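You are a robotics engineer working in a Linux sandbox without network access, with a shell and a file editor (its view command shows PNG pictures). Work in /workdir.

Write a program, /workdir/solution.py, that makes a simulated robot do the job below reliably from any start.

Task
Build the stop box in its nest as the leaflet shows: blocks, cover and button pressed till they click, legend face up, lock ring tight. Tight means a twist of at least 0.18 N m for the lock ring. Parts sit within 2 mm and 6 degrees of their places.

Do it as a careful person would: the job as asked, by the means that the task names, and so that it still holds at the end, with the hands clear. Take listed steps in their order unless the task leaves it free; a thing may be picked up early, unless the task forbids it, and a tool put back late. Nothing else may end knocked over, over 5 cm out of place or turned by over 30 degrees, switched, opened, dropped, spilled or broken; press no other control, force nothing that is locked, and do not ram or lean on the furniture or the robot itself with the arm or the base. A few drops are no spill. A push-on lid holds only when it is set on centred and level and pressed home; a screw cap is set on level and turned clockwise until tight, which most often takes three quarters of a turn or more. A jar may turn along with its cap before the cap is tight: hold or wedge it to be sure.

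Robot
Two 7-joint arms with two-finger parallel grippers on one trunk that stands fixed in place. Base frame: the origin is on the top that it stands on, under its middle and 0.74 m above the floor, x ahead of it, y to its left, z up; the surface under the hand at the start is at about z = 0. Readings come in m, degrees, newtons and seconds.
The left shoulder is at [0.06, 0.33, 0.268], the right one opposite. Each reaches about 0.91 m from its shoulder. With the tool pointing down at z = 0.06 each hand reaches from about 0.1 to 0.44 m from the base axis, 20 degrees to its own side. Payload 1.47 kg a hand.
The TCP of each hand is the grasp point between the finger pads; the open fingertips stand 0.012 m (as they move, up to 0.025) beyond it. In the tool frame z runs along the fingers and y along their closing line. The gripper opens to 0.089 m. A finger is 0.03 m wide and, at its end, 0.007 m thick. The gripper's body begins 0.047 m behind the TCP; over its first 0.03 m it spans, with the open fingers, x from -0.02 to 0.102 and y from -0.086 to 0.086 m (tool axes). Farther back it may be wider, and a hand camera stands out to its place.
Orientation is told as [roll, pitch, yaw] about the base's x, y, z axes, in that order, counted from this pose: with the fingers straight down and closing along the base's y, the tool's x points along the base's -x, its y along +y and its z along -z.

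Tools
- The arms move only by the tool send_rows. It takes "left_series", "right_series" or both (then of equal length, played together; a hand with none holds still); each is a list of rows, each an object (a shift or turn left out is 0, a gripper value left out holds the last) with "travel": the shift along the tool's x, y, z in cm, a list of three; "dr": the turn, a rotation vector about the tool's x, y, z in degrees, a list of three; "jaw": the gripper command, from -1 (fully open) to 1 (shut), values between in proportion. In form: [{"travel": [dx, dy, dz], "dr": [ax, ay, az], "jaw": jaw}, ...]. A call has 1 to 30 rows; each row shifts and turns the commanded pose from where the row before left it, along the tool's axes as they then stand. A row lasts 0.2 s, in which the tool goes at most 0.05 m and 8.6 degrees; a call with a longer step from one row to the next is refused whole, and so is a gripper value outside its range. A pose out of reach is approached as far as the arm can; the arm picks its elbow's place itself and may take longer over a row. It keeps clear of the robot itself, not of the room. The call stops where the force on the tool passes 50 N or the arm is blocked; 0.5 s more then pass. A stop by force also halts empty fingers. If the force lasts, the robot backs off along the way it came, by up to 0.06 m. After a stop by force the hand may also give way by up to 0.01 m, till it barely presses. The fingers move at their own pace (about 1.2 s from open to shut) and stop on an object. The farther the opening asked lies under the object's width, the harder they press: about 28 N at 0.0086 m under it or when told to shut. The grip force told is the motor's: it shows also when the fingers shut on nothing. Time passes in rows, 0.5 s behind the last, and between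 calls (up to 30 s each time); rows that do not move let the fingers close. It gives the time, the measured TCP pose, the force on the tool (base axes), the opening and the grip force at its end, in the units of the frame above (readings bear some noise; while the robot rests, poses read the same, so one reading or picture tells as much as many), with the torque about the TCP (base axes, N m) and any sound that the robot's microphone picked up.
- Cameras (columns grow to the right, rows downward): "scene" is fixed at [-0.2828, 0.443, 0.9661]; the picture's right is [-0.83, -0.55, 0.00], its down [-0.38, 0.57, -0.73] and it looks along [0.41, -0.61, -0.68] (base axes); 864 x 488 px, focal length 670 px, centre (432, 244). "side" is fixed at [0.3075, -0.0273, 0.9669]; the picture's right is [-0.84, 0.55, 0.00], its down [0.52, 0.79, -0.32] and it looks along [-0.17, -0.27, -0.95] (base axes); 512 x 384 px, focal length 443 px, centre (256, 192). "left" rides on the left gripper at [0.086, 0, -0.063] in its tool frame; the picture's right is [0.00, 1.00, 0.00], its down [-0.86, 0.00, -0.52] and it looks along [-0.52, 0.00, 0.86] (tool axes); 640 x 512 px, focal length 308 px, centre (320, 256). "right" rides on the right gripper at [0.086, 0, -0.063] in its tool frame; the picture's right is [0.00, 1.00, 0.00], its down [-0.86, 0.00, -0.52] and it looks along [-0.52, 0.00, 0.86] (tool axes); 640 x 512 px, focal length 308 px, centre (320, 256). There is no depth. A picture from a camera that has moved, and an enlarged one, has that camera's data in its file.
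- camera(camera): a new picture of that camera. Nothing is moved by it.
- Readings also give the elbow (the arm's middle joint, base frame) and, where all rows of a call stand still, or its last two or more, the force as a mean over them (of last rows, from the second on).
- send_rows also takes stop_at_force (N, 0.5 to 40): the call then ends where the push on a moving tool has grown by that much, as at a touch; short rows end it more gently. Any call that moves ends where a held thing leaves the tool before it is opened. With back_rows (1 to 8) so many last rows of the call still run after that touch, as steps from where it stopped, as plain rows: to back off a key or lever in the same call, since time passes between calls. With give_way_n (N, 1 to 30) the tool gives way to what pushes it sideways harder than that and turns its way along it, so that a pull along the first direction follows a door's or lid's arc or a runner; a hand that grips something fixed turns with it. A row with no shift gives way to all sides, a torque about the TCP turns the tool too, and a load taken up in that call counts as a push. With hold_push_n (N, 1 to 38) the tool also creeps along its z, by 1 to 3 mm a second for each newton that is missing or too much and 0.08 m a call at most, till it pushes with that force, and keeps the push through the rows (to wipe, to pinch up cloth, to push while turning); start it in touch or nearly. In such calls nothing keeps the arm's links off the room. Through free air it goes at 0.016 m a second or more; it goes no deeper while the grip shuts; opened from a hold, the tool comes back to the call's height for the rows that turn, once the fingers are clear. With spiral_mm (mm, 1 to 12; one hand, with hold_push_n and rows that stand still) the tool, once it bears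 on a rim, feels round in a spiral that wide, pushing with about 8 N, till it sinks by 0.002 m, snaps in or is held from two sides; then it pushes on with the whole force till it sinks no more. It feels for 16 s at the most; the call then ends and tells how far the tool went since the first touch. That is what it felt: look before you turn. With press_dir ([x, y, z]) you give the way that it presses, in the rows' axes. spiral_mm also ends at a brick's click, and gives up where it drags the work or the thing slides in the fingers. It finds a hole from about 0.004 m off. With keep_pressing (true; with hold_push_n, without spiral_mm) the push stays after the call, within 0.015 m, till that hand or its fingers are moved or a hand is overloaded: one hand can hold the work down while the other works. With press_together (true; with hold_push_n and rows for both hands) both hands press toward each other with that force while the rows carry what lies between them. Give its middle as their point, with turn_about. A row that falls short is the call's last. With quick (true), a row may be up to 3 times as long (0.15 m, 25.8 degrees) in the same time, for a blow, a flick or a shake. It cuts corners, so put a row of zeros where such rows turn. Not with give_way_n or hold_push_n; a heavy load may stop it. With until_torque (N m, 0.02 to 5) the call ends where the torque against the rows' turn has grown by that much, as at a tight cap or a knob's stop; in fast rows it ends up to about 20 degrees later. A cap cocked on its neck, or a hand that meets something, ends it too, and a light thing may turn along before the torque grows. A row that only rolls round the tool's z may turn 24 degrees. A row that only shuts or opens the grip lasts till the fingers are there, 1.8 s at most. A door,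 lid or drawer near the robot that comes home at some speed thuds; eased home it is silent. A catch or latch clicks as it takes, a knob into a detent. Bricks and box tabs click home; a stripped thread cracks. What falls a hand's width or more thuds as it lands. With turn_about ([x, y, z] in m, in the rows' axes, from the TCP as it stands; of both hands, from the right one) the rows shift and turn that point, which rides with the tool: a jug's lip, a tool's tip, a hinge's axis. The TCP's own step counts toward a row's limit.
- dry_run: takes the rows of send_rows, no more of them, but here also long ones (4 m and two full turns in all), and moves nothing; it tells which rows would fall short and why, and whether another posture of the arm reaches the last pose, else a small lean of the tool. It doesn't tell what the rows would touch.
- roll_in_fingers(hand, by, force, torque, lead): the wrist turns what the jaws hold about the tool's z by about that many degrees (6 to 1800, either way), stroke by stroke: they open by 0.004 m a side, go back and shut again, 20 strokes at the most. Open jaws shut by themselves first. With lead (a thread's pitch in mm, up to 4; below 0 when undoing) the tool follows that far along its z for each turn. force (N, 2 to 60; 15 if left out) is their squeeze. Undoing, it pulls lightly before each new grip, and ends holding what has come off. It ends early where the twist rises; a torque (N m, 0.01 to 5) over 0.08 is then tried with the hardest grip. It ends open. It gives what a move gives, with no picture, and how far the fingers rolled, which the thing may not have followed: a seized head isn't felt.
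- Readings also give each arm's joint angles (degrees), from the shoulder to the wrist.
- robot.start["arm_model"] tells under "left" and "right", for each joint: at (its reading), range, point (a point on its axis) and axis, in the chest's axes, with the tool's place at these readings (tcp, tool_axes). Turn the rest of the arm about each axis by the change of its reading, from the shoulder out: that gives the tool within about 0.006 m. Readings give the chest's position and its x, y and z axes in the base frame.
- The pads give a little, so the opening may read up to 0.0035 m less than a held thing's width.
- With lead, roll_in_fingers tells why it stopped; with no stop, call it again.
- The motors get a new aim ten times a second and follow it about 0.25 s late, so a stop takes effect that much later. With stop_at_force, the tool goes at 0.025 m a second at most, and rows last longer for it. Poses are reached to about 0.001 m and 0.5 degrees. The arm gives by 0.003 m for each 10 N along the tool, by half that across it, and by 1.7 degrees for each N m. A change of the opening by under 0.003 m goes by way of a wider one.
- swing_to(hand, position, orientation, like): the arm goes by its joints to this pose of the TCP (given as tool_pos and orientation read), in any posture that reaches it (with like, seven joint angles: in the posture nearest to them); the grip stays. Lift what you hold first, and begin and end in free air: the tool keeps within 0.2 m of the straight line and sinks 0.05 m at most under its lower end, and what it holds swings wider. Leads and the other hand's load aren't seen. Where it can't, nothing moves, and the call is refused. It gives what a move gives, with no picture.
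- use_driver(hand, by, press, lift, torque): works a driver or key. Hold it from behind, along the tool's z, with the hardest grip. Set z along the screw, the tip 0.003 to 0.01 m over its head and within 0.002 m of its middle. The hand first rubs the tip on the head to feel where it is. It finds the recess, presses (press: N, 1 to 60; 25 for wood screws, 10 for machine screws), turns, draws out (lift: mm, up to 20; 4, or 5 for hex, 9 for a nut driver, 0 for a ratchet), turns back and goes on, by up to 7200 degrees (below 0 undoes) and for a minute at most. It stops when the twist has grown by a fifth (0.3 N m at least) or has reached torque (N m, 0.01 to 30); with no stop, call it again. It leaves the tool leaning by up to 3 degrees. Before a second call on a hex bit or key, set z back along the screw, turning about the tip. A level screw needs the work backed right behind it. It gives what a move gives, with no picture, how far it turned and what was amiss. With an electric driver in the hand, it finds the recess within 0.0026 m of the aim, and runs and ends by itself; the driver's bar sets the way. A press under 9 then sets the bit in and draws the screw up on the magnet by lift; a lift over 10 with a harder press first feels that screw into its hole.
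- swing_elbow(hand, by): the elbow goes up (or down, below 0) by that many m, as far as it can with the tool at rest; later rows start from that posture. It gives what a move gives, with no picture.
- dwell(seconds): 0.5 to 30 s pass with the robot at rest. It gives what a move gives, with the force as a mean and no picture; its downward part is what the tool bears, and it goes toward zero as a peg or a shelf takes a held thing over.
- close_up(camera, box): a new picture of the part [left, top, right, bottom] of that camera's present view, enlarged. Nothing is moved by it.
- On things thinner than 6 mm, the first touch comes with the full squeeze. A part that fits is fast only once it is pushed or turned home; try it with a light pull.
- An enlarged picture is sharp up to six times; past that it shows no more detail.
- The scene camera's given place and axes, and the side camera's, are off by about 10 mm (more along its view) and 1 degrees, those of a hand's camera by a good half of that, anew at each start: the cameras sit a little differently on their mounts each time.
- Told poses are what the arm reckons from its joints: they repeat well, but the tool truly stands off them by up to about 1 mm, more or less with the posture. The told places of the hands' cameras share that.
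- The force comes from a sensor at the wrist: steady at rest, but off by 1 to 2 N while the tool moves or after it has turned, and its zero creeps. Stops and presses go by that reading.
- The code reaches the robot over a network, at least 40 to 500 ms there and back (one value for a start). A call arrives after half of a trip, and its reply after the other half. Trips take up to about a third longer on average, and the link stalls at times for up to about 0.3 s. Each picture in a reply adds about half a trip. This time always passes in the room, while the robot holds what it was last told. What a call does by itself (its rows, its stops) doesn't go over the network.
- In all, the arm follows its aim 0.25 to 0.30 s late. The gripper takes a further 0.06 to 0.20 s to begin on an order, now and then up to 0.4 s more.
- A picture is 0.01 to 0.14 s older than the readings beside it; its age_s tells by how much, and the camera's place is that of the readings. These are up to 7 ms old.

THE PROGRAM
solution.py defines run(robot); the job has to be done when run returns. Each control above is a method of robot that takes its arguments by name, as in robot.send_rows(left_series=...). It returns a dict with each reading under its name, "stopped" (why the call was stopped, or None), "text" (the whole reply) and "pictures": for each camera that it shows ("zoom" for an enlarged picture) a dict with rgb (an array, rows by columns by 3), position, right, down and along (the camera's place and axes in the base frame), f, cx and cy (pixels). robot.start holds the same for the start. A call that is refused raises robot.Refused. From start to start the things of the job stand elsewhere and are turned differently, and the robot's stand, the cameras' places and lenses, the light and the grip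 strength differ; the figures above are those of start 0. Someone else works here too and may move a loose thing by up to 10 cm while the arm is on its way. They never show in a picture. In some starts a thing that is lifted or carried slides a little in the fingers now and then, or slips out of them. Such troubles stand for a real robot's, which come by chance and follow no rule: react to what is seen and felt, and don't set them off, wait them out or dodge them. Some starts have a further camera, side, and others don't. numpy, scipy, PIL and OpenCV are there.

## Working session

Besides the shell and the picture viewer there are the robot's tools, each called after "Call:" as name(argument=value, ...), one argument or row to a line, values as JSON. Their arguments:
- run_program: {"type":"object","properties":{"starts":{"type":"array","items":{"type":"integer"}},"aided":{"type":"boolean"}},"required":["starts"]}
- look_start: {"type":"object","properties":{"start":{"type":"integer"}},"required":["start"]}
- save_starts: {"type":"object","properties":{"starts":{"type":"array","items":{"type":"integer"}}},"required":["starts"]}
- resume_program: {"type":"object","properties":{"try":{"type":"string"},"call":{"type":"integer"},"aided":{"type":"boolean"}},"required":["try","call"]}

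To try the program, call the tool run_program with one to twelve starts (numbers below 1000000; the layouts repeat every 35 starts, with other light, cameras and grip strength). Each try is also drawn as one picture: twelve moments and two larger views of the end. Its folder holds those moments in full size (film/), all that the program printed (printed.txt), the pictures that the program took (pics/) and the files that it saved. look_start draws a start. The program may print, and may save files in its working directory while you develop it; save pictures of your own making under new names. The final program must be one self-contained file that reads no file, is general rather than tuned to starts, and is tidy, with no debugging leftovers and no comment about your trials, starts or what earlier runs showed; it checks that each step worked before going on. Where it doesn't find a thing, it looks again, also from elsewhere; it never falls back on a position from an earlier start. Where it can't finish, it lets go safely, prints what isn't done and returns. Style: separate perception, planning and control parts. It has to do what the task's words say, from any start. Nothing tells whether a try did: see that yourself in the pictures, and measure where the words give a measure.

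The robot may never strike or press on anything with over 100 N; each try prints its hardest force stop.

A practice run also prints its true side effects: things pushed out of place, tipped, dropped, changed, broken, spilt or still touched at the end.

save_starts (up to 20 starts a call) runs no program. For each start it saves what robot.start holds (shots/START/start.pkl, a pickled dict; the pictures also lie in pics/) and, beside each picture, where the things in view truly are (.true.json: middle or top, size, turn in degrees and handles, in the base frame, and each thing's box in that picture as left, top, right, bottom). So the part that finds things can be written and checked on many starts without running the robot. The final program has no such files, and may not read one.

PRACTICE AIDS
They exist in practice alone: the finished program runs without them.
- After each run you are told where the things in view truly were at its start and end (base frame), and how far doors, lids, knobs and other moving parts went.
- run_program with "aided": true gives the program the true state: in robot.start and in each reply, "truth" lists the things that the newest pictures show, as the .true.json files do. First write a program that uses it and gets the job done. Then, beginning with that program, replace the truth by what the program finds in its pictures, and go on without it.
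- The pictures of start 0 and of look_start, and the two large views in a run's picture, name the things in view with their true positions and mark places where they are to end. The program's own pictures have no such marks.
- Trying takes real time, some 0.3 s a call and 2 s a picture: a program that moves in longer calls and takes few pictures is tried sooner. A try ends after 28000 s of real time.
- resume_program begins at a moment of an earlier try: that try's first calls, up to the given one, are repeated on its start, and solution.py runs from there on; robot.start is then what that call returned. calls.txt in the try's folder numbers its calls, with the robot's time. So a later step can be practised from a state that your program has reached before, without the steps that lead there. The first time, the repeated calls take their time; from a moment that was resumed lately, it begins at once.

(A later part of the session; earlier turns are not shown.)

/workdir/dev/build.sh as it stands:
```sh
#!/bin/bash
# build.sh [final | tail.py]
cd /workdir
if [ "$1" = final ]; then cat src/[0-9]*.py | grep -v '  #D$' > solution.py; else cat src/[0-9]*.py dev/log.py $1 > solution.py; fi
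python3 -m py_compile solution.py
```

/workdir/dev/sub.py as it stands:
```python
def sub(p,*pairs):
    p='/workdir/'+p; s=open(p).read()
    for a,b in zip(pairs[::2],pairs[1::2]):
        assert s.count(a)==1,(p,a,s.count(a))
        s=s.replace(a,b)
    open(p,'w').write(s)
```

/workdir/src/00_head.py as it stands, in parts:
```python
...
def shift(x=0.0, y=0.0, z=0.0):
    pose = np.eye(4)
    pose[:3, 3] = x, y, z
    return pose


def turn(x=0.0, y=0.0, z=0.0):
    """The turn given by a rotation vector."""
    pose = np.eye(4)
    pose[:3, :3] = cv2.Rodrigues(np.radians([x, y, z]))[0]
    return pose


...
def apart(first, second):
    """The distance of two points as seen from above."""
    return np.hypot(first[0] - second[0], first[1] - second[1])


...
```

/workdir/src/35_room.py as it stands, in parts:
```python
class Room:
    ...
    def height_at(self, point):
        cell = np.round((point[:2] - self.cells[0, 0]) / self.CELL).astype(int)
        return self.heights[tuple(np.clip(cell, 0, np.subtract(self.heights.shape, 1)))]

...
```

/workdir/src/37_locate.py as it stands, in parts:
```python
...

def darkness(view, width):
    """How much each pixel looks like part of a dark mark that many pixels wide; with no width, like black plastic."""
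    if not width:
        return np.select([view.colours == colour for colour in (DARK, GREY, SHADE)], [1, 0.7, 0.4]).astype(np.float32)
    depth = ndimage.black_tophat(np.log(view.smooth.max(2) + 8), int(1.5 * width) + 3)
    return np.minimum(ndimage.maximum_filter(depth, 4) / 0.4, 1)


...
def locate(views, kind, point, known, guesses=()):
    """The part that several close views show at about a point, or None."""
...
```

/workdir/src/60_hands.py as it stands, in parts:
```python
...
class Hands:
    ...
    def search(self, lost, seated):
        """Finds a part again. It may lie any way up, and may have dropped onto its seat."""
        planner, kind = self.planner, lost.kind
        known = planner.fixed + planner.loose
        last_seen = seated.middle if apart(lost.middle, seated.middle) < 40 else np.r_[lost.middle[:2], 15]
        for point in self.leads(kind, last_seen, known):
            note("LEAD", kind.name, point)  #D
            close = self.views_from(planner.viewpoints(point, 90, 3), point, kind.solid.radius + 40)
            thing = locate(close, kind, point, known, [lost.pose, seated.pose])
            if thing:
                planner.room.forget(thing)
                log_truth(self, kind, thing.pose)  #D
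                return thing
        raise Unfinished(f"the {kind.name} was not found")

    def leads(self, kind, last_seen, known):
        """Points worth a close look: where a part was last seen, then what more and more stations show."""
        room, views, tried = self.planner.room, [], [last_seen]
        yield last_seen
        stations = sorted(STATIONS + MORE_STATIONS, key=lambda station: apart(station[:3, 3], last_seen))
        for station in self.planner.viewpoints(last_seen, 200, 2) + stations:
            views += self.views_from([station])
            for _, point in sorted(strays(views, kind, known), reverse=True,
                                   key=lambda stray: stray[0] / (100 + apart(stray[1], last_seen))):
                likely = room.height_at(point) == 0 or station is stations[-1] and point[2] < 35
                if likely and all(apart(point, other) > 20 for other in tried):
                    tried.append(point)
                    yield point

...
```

```bash
cd /workdir/dev; cat > /tmp/e.py <<'E'
from sub import sub
sub('src/60_hands.py','''            thing = locate(close, kind, point, known, [lost.pose, seated.pose])
''','''            guesses = [lost.pose, *(perches(seated.pose) if apart(point, seated.middle) < 40 else ())]
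            thing = locate(close, kind, point, known, guesses)
''',
'''                likely = room.height_at(point) == 0 or station is stations[-1] and point[2] < 35
                if likely and all(apart(point, other) > 20 for other in tried):
''','''                on_table = point[2] < 45 and (room.height_at(point) == 0 or station is stations[-1])
                on_box = apart(point, self.planner.fixed[0].middle) < 70
                if (on_table or on_box) and all(apart(point, other) > 20 for other in tried):
''')
sub('src/37_locate.py','''def darkness(view''','''def perches(seat):
    """Poses of a part that has dropped onto its seat, or hangs level or askew on what stands there."""
    askew = [turn(x=x, y=y) for x, y in ((18, 0), (-18, 0), (0, 18), (0, -18))]
    return [seat, shift(z=7) @ seat, shift(z=14) @ seat] + [shift(z=10) @ seat @ turned for turned in askew]


def darkness(view''')
E
PYTHONPATH=.:$PYTHONPATH python3 /tmp/e.py; ./build.sh; time OMP_NUM_THREADS=1 python3 l1.py 029 | cut -c1-150
```

```text
0/1 green block stray 0/2 d12 | lock 1.90 flat 1.91 err [0.8 0.1 0.1] lean 90/90 1s
0/3 red block stray 0/4 d2 | lock 1.90 flat 1.89 err [ 0.5 -0.3  0.1] lean 90/90 1s
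0/7 red block stray 0/2 d3 | lock 1.76 flat 1.70 err [1.4 0.3 0. ] lean 90/90 1s
2/0 green block stray 0/2 d3 | lock 1.86 flat 0.69 err [-0.4  0.  -0. ] lean 91/90 1s
2/2 red block stray 0/2 d3 | lock 1.84 flat 1.84 err [-0.3  0.1  0.1] lean 90/90 1s
2/5 red block stray 1/5 d4 | lock 1.81 flat 1.82 err [-0.6 -0.3  0. ] lean 0/0 yaw -0 1s
21/1 green block stray 0/2 d2 | lock 1.94 flat 0.66 err [ 0.3 -0.   0.6] lean 102/101 1s
21/3 red block stray 0/2 d7 | lock 1.79 flat 1.82 err [ 1.2 -0.3  0. ] lean 0/0 yaw 1 1s
21/6 red block stray 0/2 d3 | lock 1.86 flat 1.85 err [-0.3  0.9  0.1] lean 90/90 1s
24/0 green block stray 0/2 d3 | lock 1.90 flat 0.62 err [-0.7 -0.3  0.4] lean 66/66 1s
24/2 red block stray 0/2 d5 | lock 1.90 flat 1.13 err [-0.1 -0.6  1. ] lean 162/162 1s
24/6 red block stray 0/2 d7 | lock 1.89 flat 1.69 err [ 0.2 -0.3  0.1] lean 90/90 1s
29/1 green block stray 0/2 d12 | lock 1.86 flat 1.75 err [ 0.5 -0.   0. ] lean 90/90 1s
29/3 red block stray 0/2 d3 | lock 1.92 flat 1.84 err [-0.2 -0.5  0. ] lean 90/90 1s
29/7 red block stray 0/3 d7 | lock 1.84 flat 1.77 err [ 0.1 -0.2 -0. ] lean 0/0 yaw -0 1s
4/1 green block stray 0/2 d3 | lock 1.92 flat 1.92 err [0.2 0.4 0.1] lean 90/90 1s
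4/3 red block stray 0/2 d2 | lock 1.83 flat 1.83 err [-0.1  0.   0. ] lean 0/0 yaw -0 1s
4/7 red block stray 0/4 d3 | lock 1.84 flat 1.84 err [0.4 0.  0. ] lean 0/0 yaw -0 1s
7/1 green block stray 0/2 d6 | lock 1.93 flat 1.93 err [-1.  -0.7  0. ] lean 90/90 1s
7/3 red block stray 0/2 d3 | lock 1.86 flat 1.85 err [-0.3 -0.4 -0. ] lean 0/0 yaw -1 1s
7/7 red block stray 0/2 d6 | lock 1.91 flat 1.90 err [-0.3 -0.4  0. ] lean 90/90 1s
9/1 green block stray 0/2 d1 | lock 1.78 flat 1.69 err [0.1 0.4 0. ] lean 90/90 1s
9/3 red block stray 0/2 d4 | lock 1.80 flat 1.57 err [-1.3 -0.6 -0. ] lean 0/0 yaw -0 1s
9/6 red block stray 0/2 d5 | lock 1.87 flat 1.84 err [-0.5  0.1  0.1] lean 90/90 1s
0/4 button stray 0/3 d8 | tton 1.78 flat 1.63 err [ 0.7  0.1 -0. ] lean 180/180 2s
21/4 button stray 0/2 d4 | tton 1.64 flat 1.58 err [ 0.  -1.4  0.2] lean 90/90 2s
24/3 button stray 0/2 d7 | tton 1.71 flat 1.61 err [-0.6 -0.4 -0. ] lean 180/180 2s
29/4 button stray None/0 d5 | tton 1.71 flat 1.44 err [ 0.3  0.5 -0. ] lean 180/180 2s
4/4 button stray 0/2 d10 | tton 1.80 flat 1.07 err [ 0.1 -0.5  1. ] lean 56/53 2s
7/4 button stray 0/2 d2 | tton 1.77 flat 1.58 err [-1.4  0.2 -0. ] lean 180/180 2s
9/4 button stray None/0 d5 | tton 1.72 flat 1.55 err [-0.5 -0.3 -0. ] lean 180/180 2s
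0/2 cover stray 0/2 d20 | over 1.84 flat 1.87 err [-0.4 -1.   2.1] lean 0/0 yaw 0 2s
2/1 cover stray 0/4 d16 | over 1.75 flat 1.74 err [-0.8  0.3  2.1] lean 0/0 yaw -0 1s
21/2 cover stray 0/2 d5 | over 1.74 flat 1.03 err [-0.3  2.9 -2.8] lean 137/137 2s
24/1 cover stray 0/4 d16 | over 1.78 flat 1.80 err [-0.1 -0.   2.1] lean 0/0 yaw -0 1s
29/2 cover stray 0/2 d16 | over 1.78 flat 1.75 err [-0.5  0.6  2.1] lean 0/0 yaw 0 1s
4/2 cover stray 0/4 d12 | over 1.59 flat 0.76 err [ 1.7  1.9 -2.5] lean 135/137 1s
7/2 cover stray 0/4 d16 | over 1.86 flat 1.85 err [-1.4  0.   2.1] lean 0/0 yaw -0 2s
9/2 cover stray 0/2 d16 | over 1.87 flat 1.86 err [-0.9  0.7  2.1] lean 0/0 yaw 0 2s
0/0 gland stray 0/3 d7 | land 1.71 flat 0.95 err [ 0.3 -1.   0.8] lean 60/60 6s
21/0 gland stray 0/2 d3 | land 1.60 flat 1.01 err [0.3 0.1 0.5] lean 60/60 7s
29/0 gland stray 0/4 d6 | land 1.70 flat 1.01 err [ 0.1 -0.3 -0.8] lean 59/59 6s
4/0 gland stray 0/6 d4 | land 1.70 flat 0.95 err [ 0.6 -0.2  0.7] lean 0/0 yaw -1 7s
7/0 gland stray 0/7 d3 | land 1.73 flat 0.95 err [-1.4 -0.2  0.1] lean 0/0 yaw 0 6s
9/0 gland stray 0/4 d6 | land 1.73 flat 1.59 err [-0.2  0.3  0.3] lean 180/178 6s
0/6 legend stray 0/2 d5 | gend 1.86 flat 1.90 err [ 0.8  0.2 -0.5] lean 0/0 yaw 0 2s
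2/4 legend stray 0/3 d2 | gend 1.79 flat 1.77 err [ 0.2 -0.1  0.3] lean 90/90 2s
21/5 legend stray 0/3 d4 | gend 1.93 flat 1.93 err [ 0.3  0.7 -0.5] lean 0/0 yaw 1 2s
24/5 legend stray 0/4 d3 | gend 1.67 flat 1.67 err [-0.3 -0.1 -0.5] lean 0/0 yaw 1 2s
29/6 legend stray 0/2 d4 | gend 1.93 flat 1.92 err [-0.1  0.1 -0.6] lean 0/0 yaw -0 2s
4/6 legend stray 0/4 d3 | gend 1.92 flat 1.91 err [ 0.  -0.2 -0.5] lean 0/0 yaw 1 2s
7/6 legend stray 0/2 d3 | gend 1.93 flat 1.92 err [-0.7 -0.8 -0.6] lean 0/0 yaw 0 2s
0/5 ring stray 2/11 d3 | ring 1.70 flat 1.71 err [ 0.7 -0.3  0. ] lean 0/0 2s
2/3 ring stray 1/6 d2 | ring 1.61 flat 1.53 err [-0.   0.1  0. ] lean 0/0 1s
24/4 ring stray 2/17 d2 | ring 1.73 flat 1.67 err [-0.4 -0.3 -0.9] lean 90/90 2s
29/5 ring stray 0/4 d7 | ring 1.68 flat 1.61 err [ 0.2 -0.3 -0. ] lean 0/0 2s
4/5 ring stray 3/7 d2 | ring 1.68 flat 1.67 err [0.1 0.6 0. ] lean 0/0 1s
7/5 ring stray 0/4 d6 | ring 1.68 flat 1.68 err [-1.3 -1.  -0. ] lean 0/0 1s
9/5 ring stray 0/4 d3 | ring 1.64 flat 1.48 err [ 0.5  0.8 -0. ] lean 0/180 BAD 2s
real	1m4.346s
user	2m4.389s
sys	0m0.873s
```

Call:
run_program(
  starts=[36,38,40,46,49,50,51,54,58,62,66,68],
)

```text
start 36: the program ran to its end; ended at 697 s after 527 calls; force stops 0; side effects: none; picture: runs/033_start36/film.png
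truly, at the start (base frame, m): cable gland middle [0.394, -0.199, 0.01], turned 141.0 degrees; legend plate middle [0.358, -0.06, 0.018], turned -90.0 degrees; stop box cover middle [0.512, -0.597, 0.031], turned 149.0 degrees; lock ring middle [0.379, -0.465, 0.005], turned 45.0 degrees; mushroom button middle [0.315, -0.474, 0.014], turned -68.0 degrees; red contact block middle [0.16, 0.024, 0.022], turned 80.0 degrees; green contact block middle [0.203, -0.336, 0.022], turned -154.0 degrees; red contact block middle [0.288, -0.219, 0.022], turned 52.0 degrees; stop box base middle [0.333, -0.365, 0.021], turned -90.0 degrees; leaflet middle [0.562, -0.284, 0.133], turned -80.0 degrees; joint cover middle [0.323, 0.225, 0.083], turned -90.0 degrees; worn brake disc middle [0.283, 0.09, 0.008], turned -80.0 degrees; leaflet middle [0.622, 0.295, 0.133], turned -90.0 degrees
truly, at the end (base frame, m): cable gland middle [0.333, -0.41, 0.025], turned -91.0 degrees; legend plate middle [0.333, -0.365, 0.064], turned -90.0 degrees; stop box cover middle [0.333, -0.365, 0.06], turned 89.0 degrees; lock ring middle [0.333, -0.365, 0.07], turned 173.0 degrees; mushroom button middle [0.333, -0.365, 0.093], turned 8.0 degrees; red contact block middle [0.333, -0.381, 0.032], turned -91.0 degrees; green contact block middle [0.333, -0.365, 0.032], turned 89.0 degrees; red contact block middle [0.333, -0.349, 0.032], turned -91.0 degrees; stop box base middle [0.333, -0.365, 0.021], turned -91.0 degrees; leaflet middle [0.562, -0.284, 0.133], turned -80.0 degrees; joint cover middle [0.323, 0.225, 0.083], turned -90.0 degrees
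truly, parts that move: top tool cabinet drawer slides from 0 (shut) to 375 (open) mm: 0 at the start, 0 to 0 on the way, 0 at the end; second tool cabinet drawer slides from 0 (shut) to 375 (open) mm: 0 at the start, 0 to 0 on the way, 0 at the end
Trying again: the gland did not go in.
Trying again: the cover slipped out of the fingers.

start 38: the program ran to its end; ended at 1173 s after 881 calls; force stops 58, the hardest at 65 N; side effects: none; picture: runs/033_start38/film.png
truly, at the start (base frame, m): cable gland middle [0.406, 0.225, 0.01], turned -121.0 degrees; legend plate middle [0.308, 0.19, 0.018], turned -90.0 degrees; stop box cover middle [0.288, -0.302, 0.031], turned -66.0 degrees; lock ring middle [0.315, -0.003, 0.005], turned -58.0 degrees; mushroom button middle [0.154, -0.127, 0.014], turned 129.0 degrees; red contact block middle [0.416, -0.138, 0.022], turned -142.0 degrees; green contact block middle [0.19, 0.045, 0.022], turned 174.0 degrees; red contact block middle [0.252, 0.154, 0.022], turned -20.0 degrees; leaflet middle [0.559, -0.116, 0.133], turned -91.0 degrees; stop box base middle [0.283, -0.115, 0.021], turned -90.0 degrees; worn brake disc middle [0.233, 0.34, 0.008], turned -80.0 degrees; safety goggles middle [0.468, -0.63, 0.257], turned -80.0 degrees; joint cover middle [0.273, 0.475, 0.083], turned -90.0 degrees
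truly, at the end (base frame, m): cable gland middle [0.332, -0.301, 0.019], turned -96.0 degrees; legend plate middle [0.337, -0.257, 0.058], turned -96.0 degrees; stop box cover middle [0.337, -0.257, 0.054], turned -96.0 degrees; lock ring middle [0.27, -0.111, 0.011], turned -68.0 degrees; mushroom button middle [0.154, -0.127, 0.014], turned 129.0 degrees; red contact block middle [0.339, -0.241, 0.026], turned -96.0 degrees; green contact block middle [0.337, -0.257, 0.026], turned 84.0 degrees; red contact block middle [0.335, -0.273, 0.026], turned 84.0 degrees; joint cover middle [0.273, 0.475, 0.083], turned -90.0 degrees; worn brake disc middle [0.233, 0.34, 0.008], turned -80.0 degrees; leaflet middle [0.572, 0.545, 0.133], turned -90.0 degrees; leaflet middle [0.559, -0.116, 0.133], turned -91.0 degrees
truly, parts that move: top tool cabinet drawer slides from 0 (shut) to 375 (open) mm: 0 at the start, 0 to 0 on the way, 0 at the end
Trying again: the gland did not go in.
Trying again: the ring did not go in.
Trying again: the ring is not seen on its seat.
Trying again: the hand did not get over the box.
Trying again: the ring slipped out of the fingers.
Trying again: the hand did not get over the box.
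Trying again: the ring slipped out of the fingers.
Trying again: the hand did not get over the box.
Trying again: the ring slipped out of the fingers.
Trying again: the hand did not get over the box.
Trying again: the ring slipped out of the fingers.
Trying again: the ring slipped out of the fingers.
Trying again: the hand did not get over the box.
Trying again: the ring slipped out of the fingers.
Trying again: the hand did not get over the box.
Trying again: the ring slipped out of the fingers.
Stopped: the ring could not be fitted. Not done: ring, button.

start 40: the program ran to its end; ended at 508 s after 331 calls; force stops 0; side effects: none; picture: runs/033_start40/film.png
truly, at the start (base frame, m): cable gland middle [0.149, -0.158, 0.01], turned 84.0 degrees; legend plate middle [0.258, -0.06, 0.018], turned -90.0 degrees; stop box cover middle [0.287, -0.208, 0.031], turned 162.0 degrees; lock ring middle [0.362, -0.427, 0.005], turned -18.0 degrees; mushroom button middle [0.194, -0.246, 0.014], turned 24.0 degrees; red contact block middle [0.261, -0.485, 0.022], turned 172.0 degrees; green contact block middle [0.23, 0.016, 0.022], turned -24.0 degrees; red contact block middle [0.324, -0.117, 0.022], turned 179.0 degrees; safety goggles middle [0.418, -0.88, 0.257], turned -80.0 degrees; leaflet middle [0.529, -0.33, 0.133], turned -91.0 degrees; stop box base middle [0.233, -0.365, 0.021], turned -90.0 degrees; joint cover middle [0.223, 0.225, 0.083], turned -90.0 degrees; worn brake disc middle [0.183, 0.09, 0.008], turned -80.0 degrees
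truly, at the end (base frame, m): cable gland middle [0.233, -0.41, 0.025], turned -91.0 degrees; legend plate middle [0.233, -0.365, 0.064], turned -91.0 degrees; stop box cover middle [0.233, -0.365, 0.06], turned 89.0 degrees; lock ring middle [0.233, -0.365, 0.07], turned 107.0 degrees; mushroom button middle [0.233, -0.365, 0.093], turned -24.0 degrees; red contact block middle [0.233, -0.381, 0.032], turned 90.0 degrees; green contact block middle [0.233, -0.365, 0.032], turned 90.0 degrees; red contact block middle [0.233, -0.349, 0.032], turned 90.0 degrees; stop box base middle [0.233, -0.365, 0.021], turned -91.0 degrees; leaflet middle [0.529, -0.33, 0.133], turned -91.0 degrees; joint cover middle [0.223, 0.225, 0.083], turned -90.0 degrees; leaflet middle [0.522, 0.295, 0.133], turned -90.0 degrees

start 46: the program ran to its end; ended at 705 s after 479 calls; force stops 10, the hardest at 61 N; side effects: none; picture: runs/033_start46/film.png
truly, at the start (base frame, m): cable gland middle [0.278, -0.118, 0.01], turned -114.0 degrees; legend plate middle [0.358, -0.06, 0.018], turned -90.0 degrees; stop box cover middle [0.359, -0.233, 0.031], turned -4.0 degrees; lock ring middle [0.435, -0.208, 0.005], turned 72.0 degrees; mushroom button middle [0.442, -0.31, 0.014], turned 18.0 degrees; red contact block middle [0.236, -0.253, 0.022], turned 140.0 degrees; green contact block middle [0.193, -0.485, 0.022], turned -104.0 degrees; red contact block middle [0.164, -0.34, 0.022], turned 5.0 degrees; stop box base middle [0.333, -0.365, 0.021], turned -90.0 degrees; worn brake disc middle [0.283, 0.09, 0.008], turned -80.0 degrees; joint cover middle [0.323, 0.225, 0.083], turned -90.0 degrees; leaflet middle [0.61, -0.322, 0.133], turned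 -92.0 degrees
truly, at the end (base frame, m): cable gland middle [0.333, -0.41, 0.025], turned -91.0 degrees; legend plate middle [0.333, -0.365, 0.064], turned -91.0 degrees; stop box cover middle [0.333, -0.365, 0.06], turned -1.0 degrees; lock ring middle [0.333, -0.365, 0.07], turned 41.0 degrees; mushroom button middle [0.333, -0.365, 0.093], turned -147.0 degrees; red contact block middle [0.333, -0.381, 0.032], turned 90.0 degrees; green contact block middle [0.333, -0.365, 0.032], turned -91.0 degrees; red contact block middle [0.333, -0.349, 0.032], turned 89.0 degrees; stop box base middle [0.333, -0.365, 0.021], turned -91.0 degrees; leaflet middle [0.61, -0.322, 0.133], turned -92.0 degrees; joint cover middle [0.323, 0.225, 0.083], turned -90.0 degrees
Trying again: the fingers did not get hold of the ring.
Trying again: the hand did not get over the box.
Trying again: the ring slipped out of the fingers.

start 49: the program ran to its end; ended at 1394 s after 900 calls; force stops 0; side effects: none; picture: runs/033_start49/film.png
truly, at the start (base frame, m): cable gland middle [0.288, 0.205, 0.01], turned 169.0 degrees; legend plate middle [0.258, 0.14, 0.018], turned -90.0 degrees; stop box cover middle [0.188, -0.303, 0.031], turned -10.0 degrees; lock ring middle [0.331, -0.261, 0.005], turned -158.0 degrees; mushroom button middle [0.125, -0.051, 0.014], turned 151.0 degrees; red contact block middle [0.103, 0.107, 0.022], turned 16.0 degrees; green contact block middle [0.083, -0.172, 0.022], turned 64.0 degrees; red contact block middle [0.203, -0.017, 0.022], turned 132.0 degrees; safety goggles middle [0.418, -0.68, 0.257], turned -80.0 degrees; leaflet middle [0.509, -0.184, 0.133], turned -88.0 degrees; top tool cabinet drawer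 middle [0.316, -0.83, 0.123], slid to 0.0 (shut 0.0, open 0.375); stop box base middle [0.233, -0.165, 0.021], turned -90.0 degrees
truly, at the end (base frame, m): cable gland middle [0.207, 0.03, 0.046], turned 166.0 degrees; legend plate middle [0.258, 0.14, 0.018], turned -90.0 degrees; stop box cover middle [0.188, -0.303, 0.031], turned -10.0 degrees; lock ring middle [0.331, -0.261, 0.005], turned -158.0 degrees; mushroom button middle [0.125, -0.051, 0.014], turned 151.0 degrees; red contact block middle [0.242, 0.063, 0.026], turned 77.0 degrees; green contact block middle [0.239, 0.047, 0.026], turned -103.0 degrees; red contact block middle [0.235, 0.032, 0.026], turned -103.0 degrees; stop box base middle [0.239, 0.047, 0.015], turned -103.0 degrees; joint cover middle [0.223, 0.425, 0.083], turned -90.0 degrees; worn brake disc middle [0.183, 0.29, 0.008], turned -80.0 degrees; leaflet middle [0.522, 0.495, 0.133], turned -90.0 degrees; leaflet middle [0.51, -0.185, 0.133], turned -88.0 degrees
truly, parts that move: top tool cabinet drawer slides from 0 (shut) to 375 (open) mm: 0 at the start, 0 to 0 on the way, 0 at the end
Trying again: the red block slipped out of the fingers.
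Trying again: the gland did not go in.
Trying again: the gland did not go in.
Trying again: the fingers did not get hold of the gland.
Trying again: the fingers did not get hold of the gland.
Trying again: the fingers did not get hold of the gland.
Trying again: the fingers did not get hold of the gland.
Trying again: the fingers did not get hold of the gland.
Trying again: the fingers did not get hold of the gland.
Trying again: the fingers did not get hold of the gland.
Trying again: the fingers did not get hold of the gland.
Trying again: the fingers did not get hold of the gland.
Trying again: the fingers did not get hold of the gland.
Stopped: the gland could not be fitted. Not done: gland, cover, legend, ring, button.

start 50: the program ran to its end; ended at 468 s after 302 calls; force stops 0; side effects: none; picture: runs/033_start50/film.png
truly, at the start (base frame, m): cable gland middle [0.309, -0.196, 0.01], turned 89.0 degrees; legend plate middle [0.308, 0.19, 0.018], turned -90.0 degrees; stop box cover middle [0.291, -0.301, 0.031], turned 26.0 degrees; lock ring middle [0.393, -0.151, 0.005], turned -153.0 degrees; mushroom button middle [0.225, 0.033, 0.014], turned -46.0 degrees; red contact block middle [0.204, 0.138, 0.022], turned 72.0 degrees; green contact block middle [0.373, -0.057, 0.022], turned -167.0 degrees; red contact block middle [0.277, 0.271, 0.022], turned -37.0 degrees; leaflet middle [0.567, -0.142, 0.133], turned -92.0 degrees; safety goggles middle [0.468, -0.63, 0.257], turned -80.0 degrees; stop box base middle [0.283, -0.115, 0.021], turned -90.0 degrees
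truly, at the end (base frame, m): cable gland middle [0.283, -0.16, 0.025], turned -90.0 degrees; legend plate middle [0.283, -0.115, 0.064], turned -90.0 degrees; stop box cover middle [0.283, -0.115, 0.06], turned 0.0 degrees; lock ring middle [0.283, -0.115, 0.07], turned 110.0 degrees; mushroom button middle [0.283, -0.115, 0.093], turned -60.0 degrees; red contact block middle [0.283, -0.131, 0.032], turned -90.0 degrees; green contact block middle [0.283, -0.115, 0.032], turned -91.0 degrees; red contact block middle [0.283, -0.099, 0.032], turned 90.0 degrees; stop box base middle [0.283, -0.115, 0.021], turned -90.0 degrees; joint cover middle [0.273, 0.475, 0.083], turned -90.0 degrees; leaflet middle [0.567, -0.142, 0.133], turned -92.0 degrees; leaflet middle [0.572, 0.545, 0.133], turned -90.0 degrees; worn brake disc middle [0.233, 0.34, 0.008], turned -80.0 degrees
truly, parts that move: top tool cabinet drawer slides from 0 (shut) to 375 (open) mm: 0 at the start, 0 to 0 on the way, 0 at the end

start 51: the program ran to its end; ended at 991 s after 789 calls; force stops 0; side effects: none; picture: runs/033_start51/film.png
truly, at the start (base frame, m): cable gland middle [0.383, -0.066, 0.01], turned -30.0 degrees; legend plate middle [0.308, 0.19, 0.018], turned -90.0 degrees; stop box cover middle [0.252, -0.291, 0.031], turned 65.0 degrees; lock ring middle [0.341, -0.206, 0.005], turned 45.0 degrees; mushroom button middle [0.062, -0.2, 0.014], turned 73.0 degrees; red contact block middle [0.385, 0.186, 0.022], turned -125.0 degrees; green contact block middle [0.376, -0.12, 0.022], turned -111.0 degrees; red contact block middle [0.235, -0.006, 0.022], turned 37.0 degrees; safety goggles middle [0.468, -0.63, 0.257], turned -80.0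 degrees; leaflet middle [0.563, -0.093, 0.133], turned -93.0 degrees; stop box base middle [0.283, -0.115, 0.021], turned -90.0 degrees; top tool cabinet drawer middle [0.366, -0.78, 0.123], slid to 0.0 (shut 0.0, open 0.375); second tool cabinet drawer middle [0.366, -0.78, 0.015], slid to 0.0 (shut 0.0, open 0.375)
truly, at the end (base frame, m): cable gland middle [0.283, -0.16, 0.025], turned -90.0 degrees; legend plate middle [0.283, -0.115, 0.064], turned -82.0 degrees; stop box cover middle [0.283, -0.115, 0.06], turned 90.0 degrees; lock ring middle [0.283, -0.115, 0.07], turned 159.0 degrees; mushroom button middle [0.283, -0.116, 0.093], turned 177.0 degrees; red contact block middle [0.283, -0.099, 0.032], turned 90.0 degrees; green contact block middle [0.283, -0.115, 0.032], turned 90.0 degrees; red contact block middle [0.283, -0.131, 0.032], turned -90.0 degrees; stop box base middle [0.283, -0.115, 0.021], turned -90.0 degrees; leaflet middle [0.563, -0.093, 0.133], turned -93.0 degrees; leaflet middle [0.572, 0.545, 0.133], turned -90.0 degrees; worn brake disc middle [0.233, 0.34, 0.008], turned -80.0 degrees
truly, parts that move: top tool cabinet drawer slides from 0 (shut) to 375 (open) mm: 0 at the start, 0 to 0 on the way, 0 at the end; second tool cabinet drawer slides from 0 (shut) to 375 (open) mm: 0 at the start, 0 to 0 on the way, 0 at the end
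Trying again: the legend did not go in.
Trying again: the ring is not seen on its seat.

start 54: the program ran to its end; ended at 634 s after 454 calls; force stops 0; side effects: none; picture: runs/033_start54/film.png
truly, at the start (base frame, m): cable gland middle [0.362, -0.237, 0.01], turned -28.0 degrees; legend plate middle [0.358, -0.06, 0.018], turned -90.0 degrees; stop box cover middle [0.242, -0.18, 0.031], turned -126.0 degrees; lock ring middle [0.466, -0.446, 0.005], turned -140.0 degrees; mushroom button middle [0.238, -0.627, 0.014], turned -179.0 degrees; red contact block middle [0.433, -0.229, 0.022], turned -151.0 degrees; green contact block middle [0.227, -0.515, 0.022], turned 122.0 degrees; red contact block middle [0.172, -0.37, 0.022], turned -8.0 degrees; joint cover middle [0.323, 0.225, 0.083], turned -90.0 degrees; worn brake disc middle [0.283, 0.09, 0.008], turned -80.0 degrees; leaflet middle [0.622, 0.295, 0.133], turned -90.0 degrees; leaflet middle [0.628, -0.314, 0.133], turned -92.0 degrees
truly, at the end (base frame, m): cable gland middle [0.333, -0.409, 0.025], turned -90.0 degrees; legend plate middle [0.333, -0.365, 0.064], turned -90.0 degrees; stop box cover middle [0.333, -0.365, 0.06], turned -180.0 degrees; lock ring middle [0.333, -0.365, 0.07], turned 19.0 degrees; mushroom button middle [0.333, -0.365, 0.093], turned 122.0 degrees; red contact block middle [0.333, -0.381, 0.032], turned -90.0 degrees; green contact block middle [0.333, -0.365, 0.032], turned 90.0 degrees; red contact block middle [0.333, -0.349, 0.032], turned -90.0 degrees; stop box base middle [0.333, -0.365, 0.021], turned -90.0 degrees; leaflet middle [0.629, -0.314, 0.133], turned -92.0 degrees; joint cover middle [0.323, 0.225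, 0.083], turned -90.0 degrees
truly, parts that move: top tool cabinet drawer slides from 0 (shut) to 375 (open) mm: 0 at the start, 0 to 0 on the way, 0 at the end
Trying again: the red block slipped out of the fingers.
Trying again: the fingers did not get hold of the red block.

start 58: the program ran to its end; ended at 652 s after 398 calls; force stops 0; side effects: none; picture: runs/033_start58/film.png
truly, at the start (base frame, m): cable gland middle [0.452, -0.072, 0.01], turned -66.0 degrees; legend plate middle [0.358, -0.06, 0.018], turned -90.0 degrees; stop box cover middle [0.2, -0.164, 0.031], turned 109.0 degrees; lock ring middle [0.239, -0.477, 0.005], turned 179.0 degrees; mushroom button middle [0.365, -0.246, 0.014], turned 75.0 degrees; red contact block middle [0.381, -0.468, 0.022], turned -107.0 degrees; green contact block middle [0.294, -0.23, 0.022], turned 162.0 degrees; red contact block middle [0.108, -0.019, 0.022], turned -9.0 degrees; leaflet middle [0.538, -0.37, 0.133], turned -94.0 degrees; worn brake disc middle [0.283, 0.09, 0.008], turned -80.0 degrees; stop box base middle [0.333, -0.365, 0.021], turned -90.0 degrees; joint cover middle [0.323, 0.225, 0.083], turned -90.0 degrees; safety goggles middle [0.518, -0.88, 0.257], turned -80.0 degrees; leaflet middle [0.622, 0.295, 0.133], turned -90.0 degrees
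truly, at the end (base frame, m): cable gland middle [0.333, -0.41, 0.025], turned -91.0 degrees; legend plate middle [0.333, -0.365, 0.064], turned -91.0 degrees; stop box cover middle [0.333, -0.365, 0.06], turned 89.0 degrees; lock ring middle [0.333, -0.365, 0.07], turned -144.0 degrees; mushroom button middle [0.333, -0.365, 0.093], turned 13.0 degrees; red contact block middle [0.333, -0.349, 0.032], turned -91.0 degrees; green contact block middle [0.333, -0.365, 0.032], turned 89.0 degrees; red contact block middle [0.333, -0.381, 0.032], turned -91.0 degrees; stop box base middle [0.333, -0.365, 0.021], turned -91.0 degrees; leaflet middle [0.538, -0.37, 0.133], turned -94.0 degrees; joint cover middle [0.323, 0.225, 0.083], turned -90.0 degrees
Trying again: the cover slipped out of the fingers.

start 62: the program ran to its end; ended at 542 s after 372 calls; force stops 0; side effects: none; picture: runs/033_start62/film.png
truly, at the start (base frame, m): cable gland middle [0.352, -0.132, 0.01], turned 5.0 degrees; legend plate middle [0.258, 0.14, 0.018], turned -90.0 degrees; stop box cover middle [0.084, -0.166, 0.031], turned -146.0 degrees; lock ring middle [0.342, -0.207, 0.005], turned -93.0 degrees; mushroom button middle [0.28, -0.065, 0.014], turned -7.0 degrees; red contact block middle [0.342, -0.063, 0.022], turned 30.0 degrees; green contact block middle [0.103, 0.005, 0.022], turned 18.0 degrees; red contact block middle [-0.019, 0.169, 0.022], turned -12.0 degrees; leaflet middle [0.523, -0.019, 0.133], turned -93.0 degrees; safety goggles middle [0.418, -0.68, 0.257], turned -80.0 degrees; stop box base middle [0.233, -0.165, 0.021], turned -90.0 degrees
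truly, at the end (base frame, m): cable gland middle [0.233, -0.21, 0.025], turned -91.0 degrees; legend plate middle [0.233, -0.165, 0.064], turned -91.0 degrees; stop box cover middle [0.233, -0.165, 0.06], turned 179.0 degrees; lock ring middle [0.233, -0.165, 0.07], turned -11.0 degrees; mushroom button middle [0.233, -0.165, 0.093], turned -22.0 degrees; red contact block middle [0.233, -0.149, 0.032], turned 90.0 degrees; green contact block middle [0.233, -0.165, 0.032], turned -90.0 degrees; red contact block middle [0.233, -0.181, 0.032], turned 89.0 degrees; stop box base middle [0.233, -0.165, 0.021], turned -91.0 degrees; joint cover middle [0.223, 0.425, 0.083], turned -90.0 degrees; leaflet middle [0.523, -0.019, 0.133], turned -93.0 degrees; leaflet middle [0.522, 0.495, 0.133], turned -90.0 degrees
truly, parts that move: top tool cabinet drawer slides from 0 (shut) to 375 (open) mm: 0 at the start, 0 to 0 on the way, 0 at the end
Trying again: the fingers did not get hold of the red block.

start 66: the program ran to its end; ended at 656 s after 450 calls; force stops 0; side effects: none; picture: runs/033_start66/film.png
truly, at the start (base frame, m): cable gland middle [0.175, -0.001, 0.01], turned 119.0 degrees; legend plate middle [0.258, 0.14, 0.018], turned -90.0 degrees; stop box cover middle [0.096, -0.211, 0.031], turned -41.0 degrees; lock ring middle [0.198, -0.063, 0.005], turned 64.0 degrees; mushroom button middle [0.187, -0.354, 0.014], turned 144.0 degrees; red contact block middle [0.248, 0.213, 0.022], turned 0.0 degrees; green contact block middle [0.054, 0.136, 0.022], turned 77.0 degrees; red contact block middle [0.275, -0.089, 0.022], turned -30.0 degrees; leaflet middle [0.489, -0.091, 0.133], turned -98.0 degrees; safety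 goggles middle [0.418, -0.68, 0.257], turned -80.0 degrees; top tool cabinet drawer middle [0.316, -0.83, 0.123], slid to 0.0 (shut 0.0, open 0.375); stop box base middle [0.233, -0.165, 0.021], turned -90.0 degrees; second tool cabinet drawer middle [0.316, -0.83, 0.015], slid to 0.0 (shut 0.0, open 0.375)
truly, at the end (base frame, m): cable gland middle [0.232, -0.21, 0.025], turned -91.0 degrees; legend plate middle [0.233, -0.165, 0.064], turned -91.0 degrees; stop box cover middle [0.233, -0.165, 0.06], turned -91.0 degrees; lock ring middle [0.233, -0.165, 0.07], turned 26.0 degrees; mushroom button middle [0.233, -0.165, 0.093], turned 171.0 degrees; red contact block middle [0.233, -0.181, 0.032], turned -90.0 degrees; green contact block middle [0.233, -0.165, 0.032], turned 90.0 degrees; red contact block middle [0.233, -0.149, 0.032], turned 90.0 degrees; stop box base middle [0.233, -0.165, 0.021], turned -91.0 degrees; joint cover middle [0.223, 0.425, 0.083], turned -90.0 degrees; leaflet middle [0.489, -0.091, 0.133], turned -98.0 degrees; leaflet middle [0.522, 0.495, 0.133], turned -90.0 degrees
truly, parts that move: top tool cabinet drawer slides from 0 (shut) to 375 (open) mm: 0 at the start, 0 to 0 on the way, 0 at the end; second tool cabinet drawer slides from 0 (shut) to 375 (open) mm: 0 at the start, 0 to 0 on the way, 0 at the end
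Trying again: the gland does not sit in the fingers as it should.
Trying again: the ring slipped out of the fingers.

start 68: the program ran to its end; ended at 624 s after 375 calls; force stops 0; side effects: none; picture: runs/033_start68/film.png
truly, at the start (base frame, m): cable gland middle [0.472, -0.423, 0.01], turned 76.0 degrees; legend plate middle [0.358, -0.06, 0.018], turned -90.0 degrees; stop box cover middle [0.373, -0.515, 0.031], turned -145.0 degrees; lock ring middle [0.196, -0.293, 0.005], turned -33.0 degrees; mushroom button middle [0.378, -0.276, 0.014], turned -73.0 degrees; red contact block middle [0.268, -0.275, 0.022], turned 135.0 degrees; green contact block middle [0.123, -0.239, 0.022], turned -2.0 degrees; red contact block middle [0.32, -0.123, 0.022], turned 33.0 degrees; stop box base middle [0.333, -0.365, 0.021], turned -90.0 degrees; leaflet middle [0.622, -0.315, 0.133], turned -90.0 degrees; worn brake disc middle [0.283, 0.09, 0.008], turned -80.0 degrees; joint cover middle [0.323, 0.225, 0.083], turned -90.0 degrees; safety goggles middle [0.518, -0.88, 0.257], turned -80.0 degrees
truly, at the end (base frame, m): cable gland middle [0.333, -0.41, 0.025], turned -90.0 degrees; legend plate middle [0.333, -0.365, 0.064], turned -89.0 degrees; stop box cover middle [0.333, -0.365, 0.06], turned -90.0 degrees; lock ring middle [0.333, -0.365, 0.07], turned -54.0 degrees; mushroom button middle [0.333, -0.366, 0.093], turned -164.0 degrees; red contact block middle [0.333, -0.381, 0.032], turned 90.0 degrees; green contact block middle [0.333, -0.365, 0.032], turned -90.0 degrees; red contact block middle [0.333, -0.349, 0.032], turned -90.0 degrees; stop box base middle [0.333, -0.365, 0.021], turned -90.0 degrees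; leaflet middle [0.622, -0.315, 0.133], turned -90.0 degrees; joint cover middle [0.323, 0.225, 0.083], turned -90.0 degrees
```

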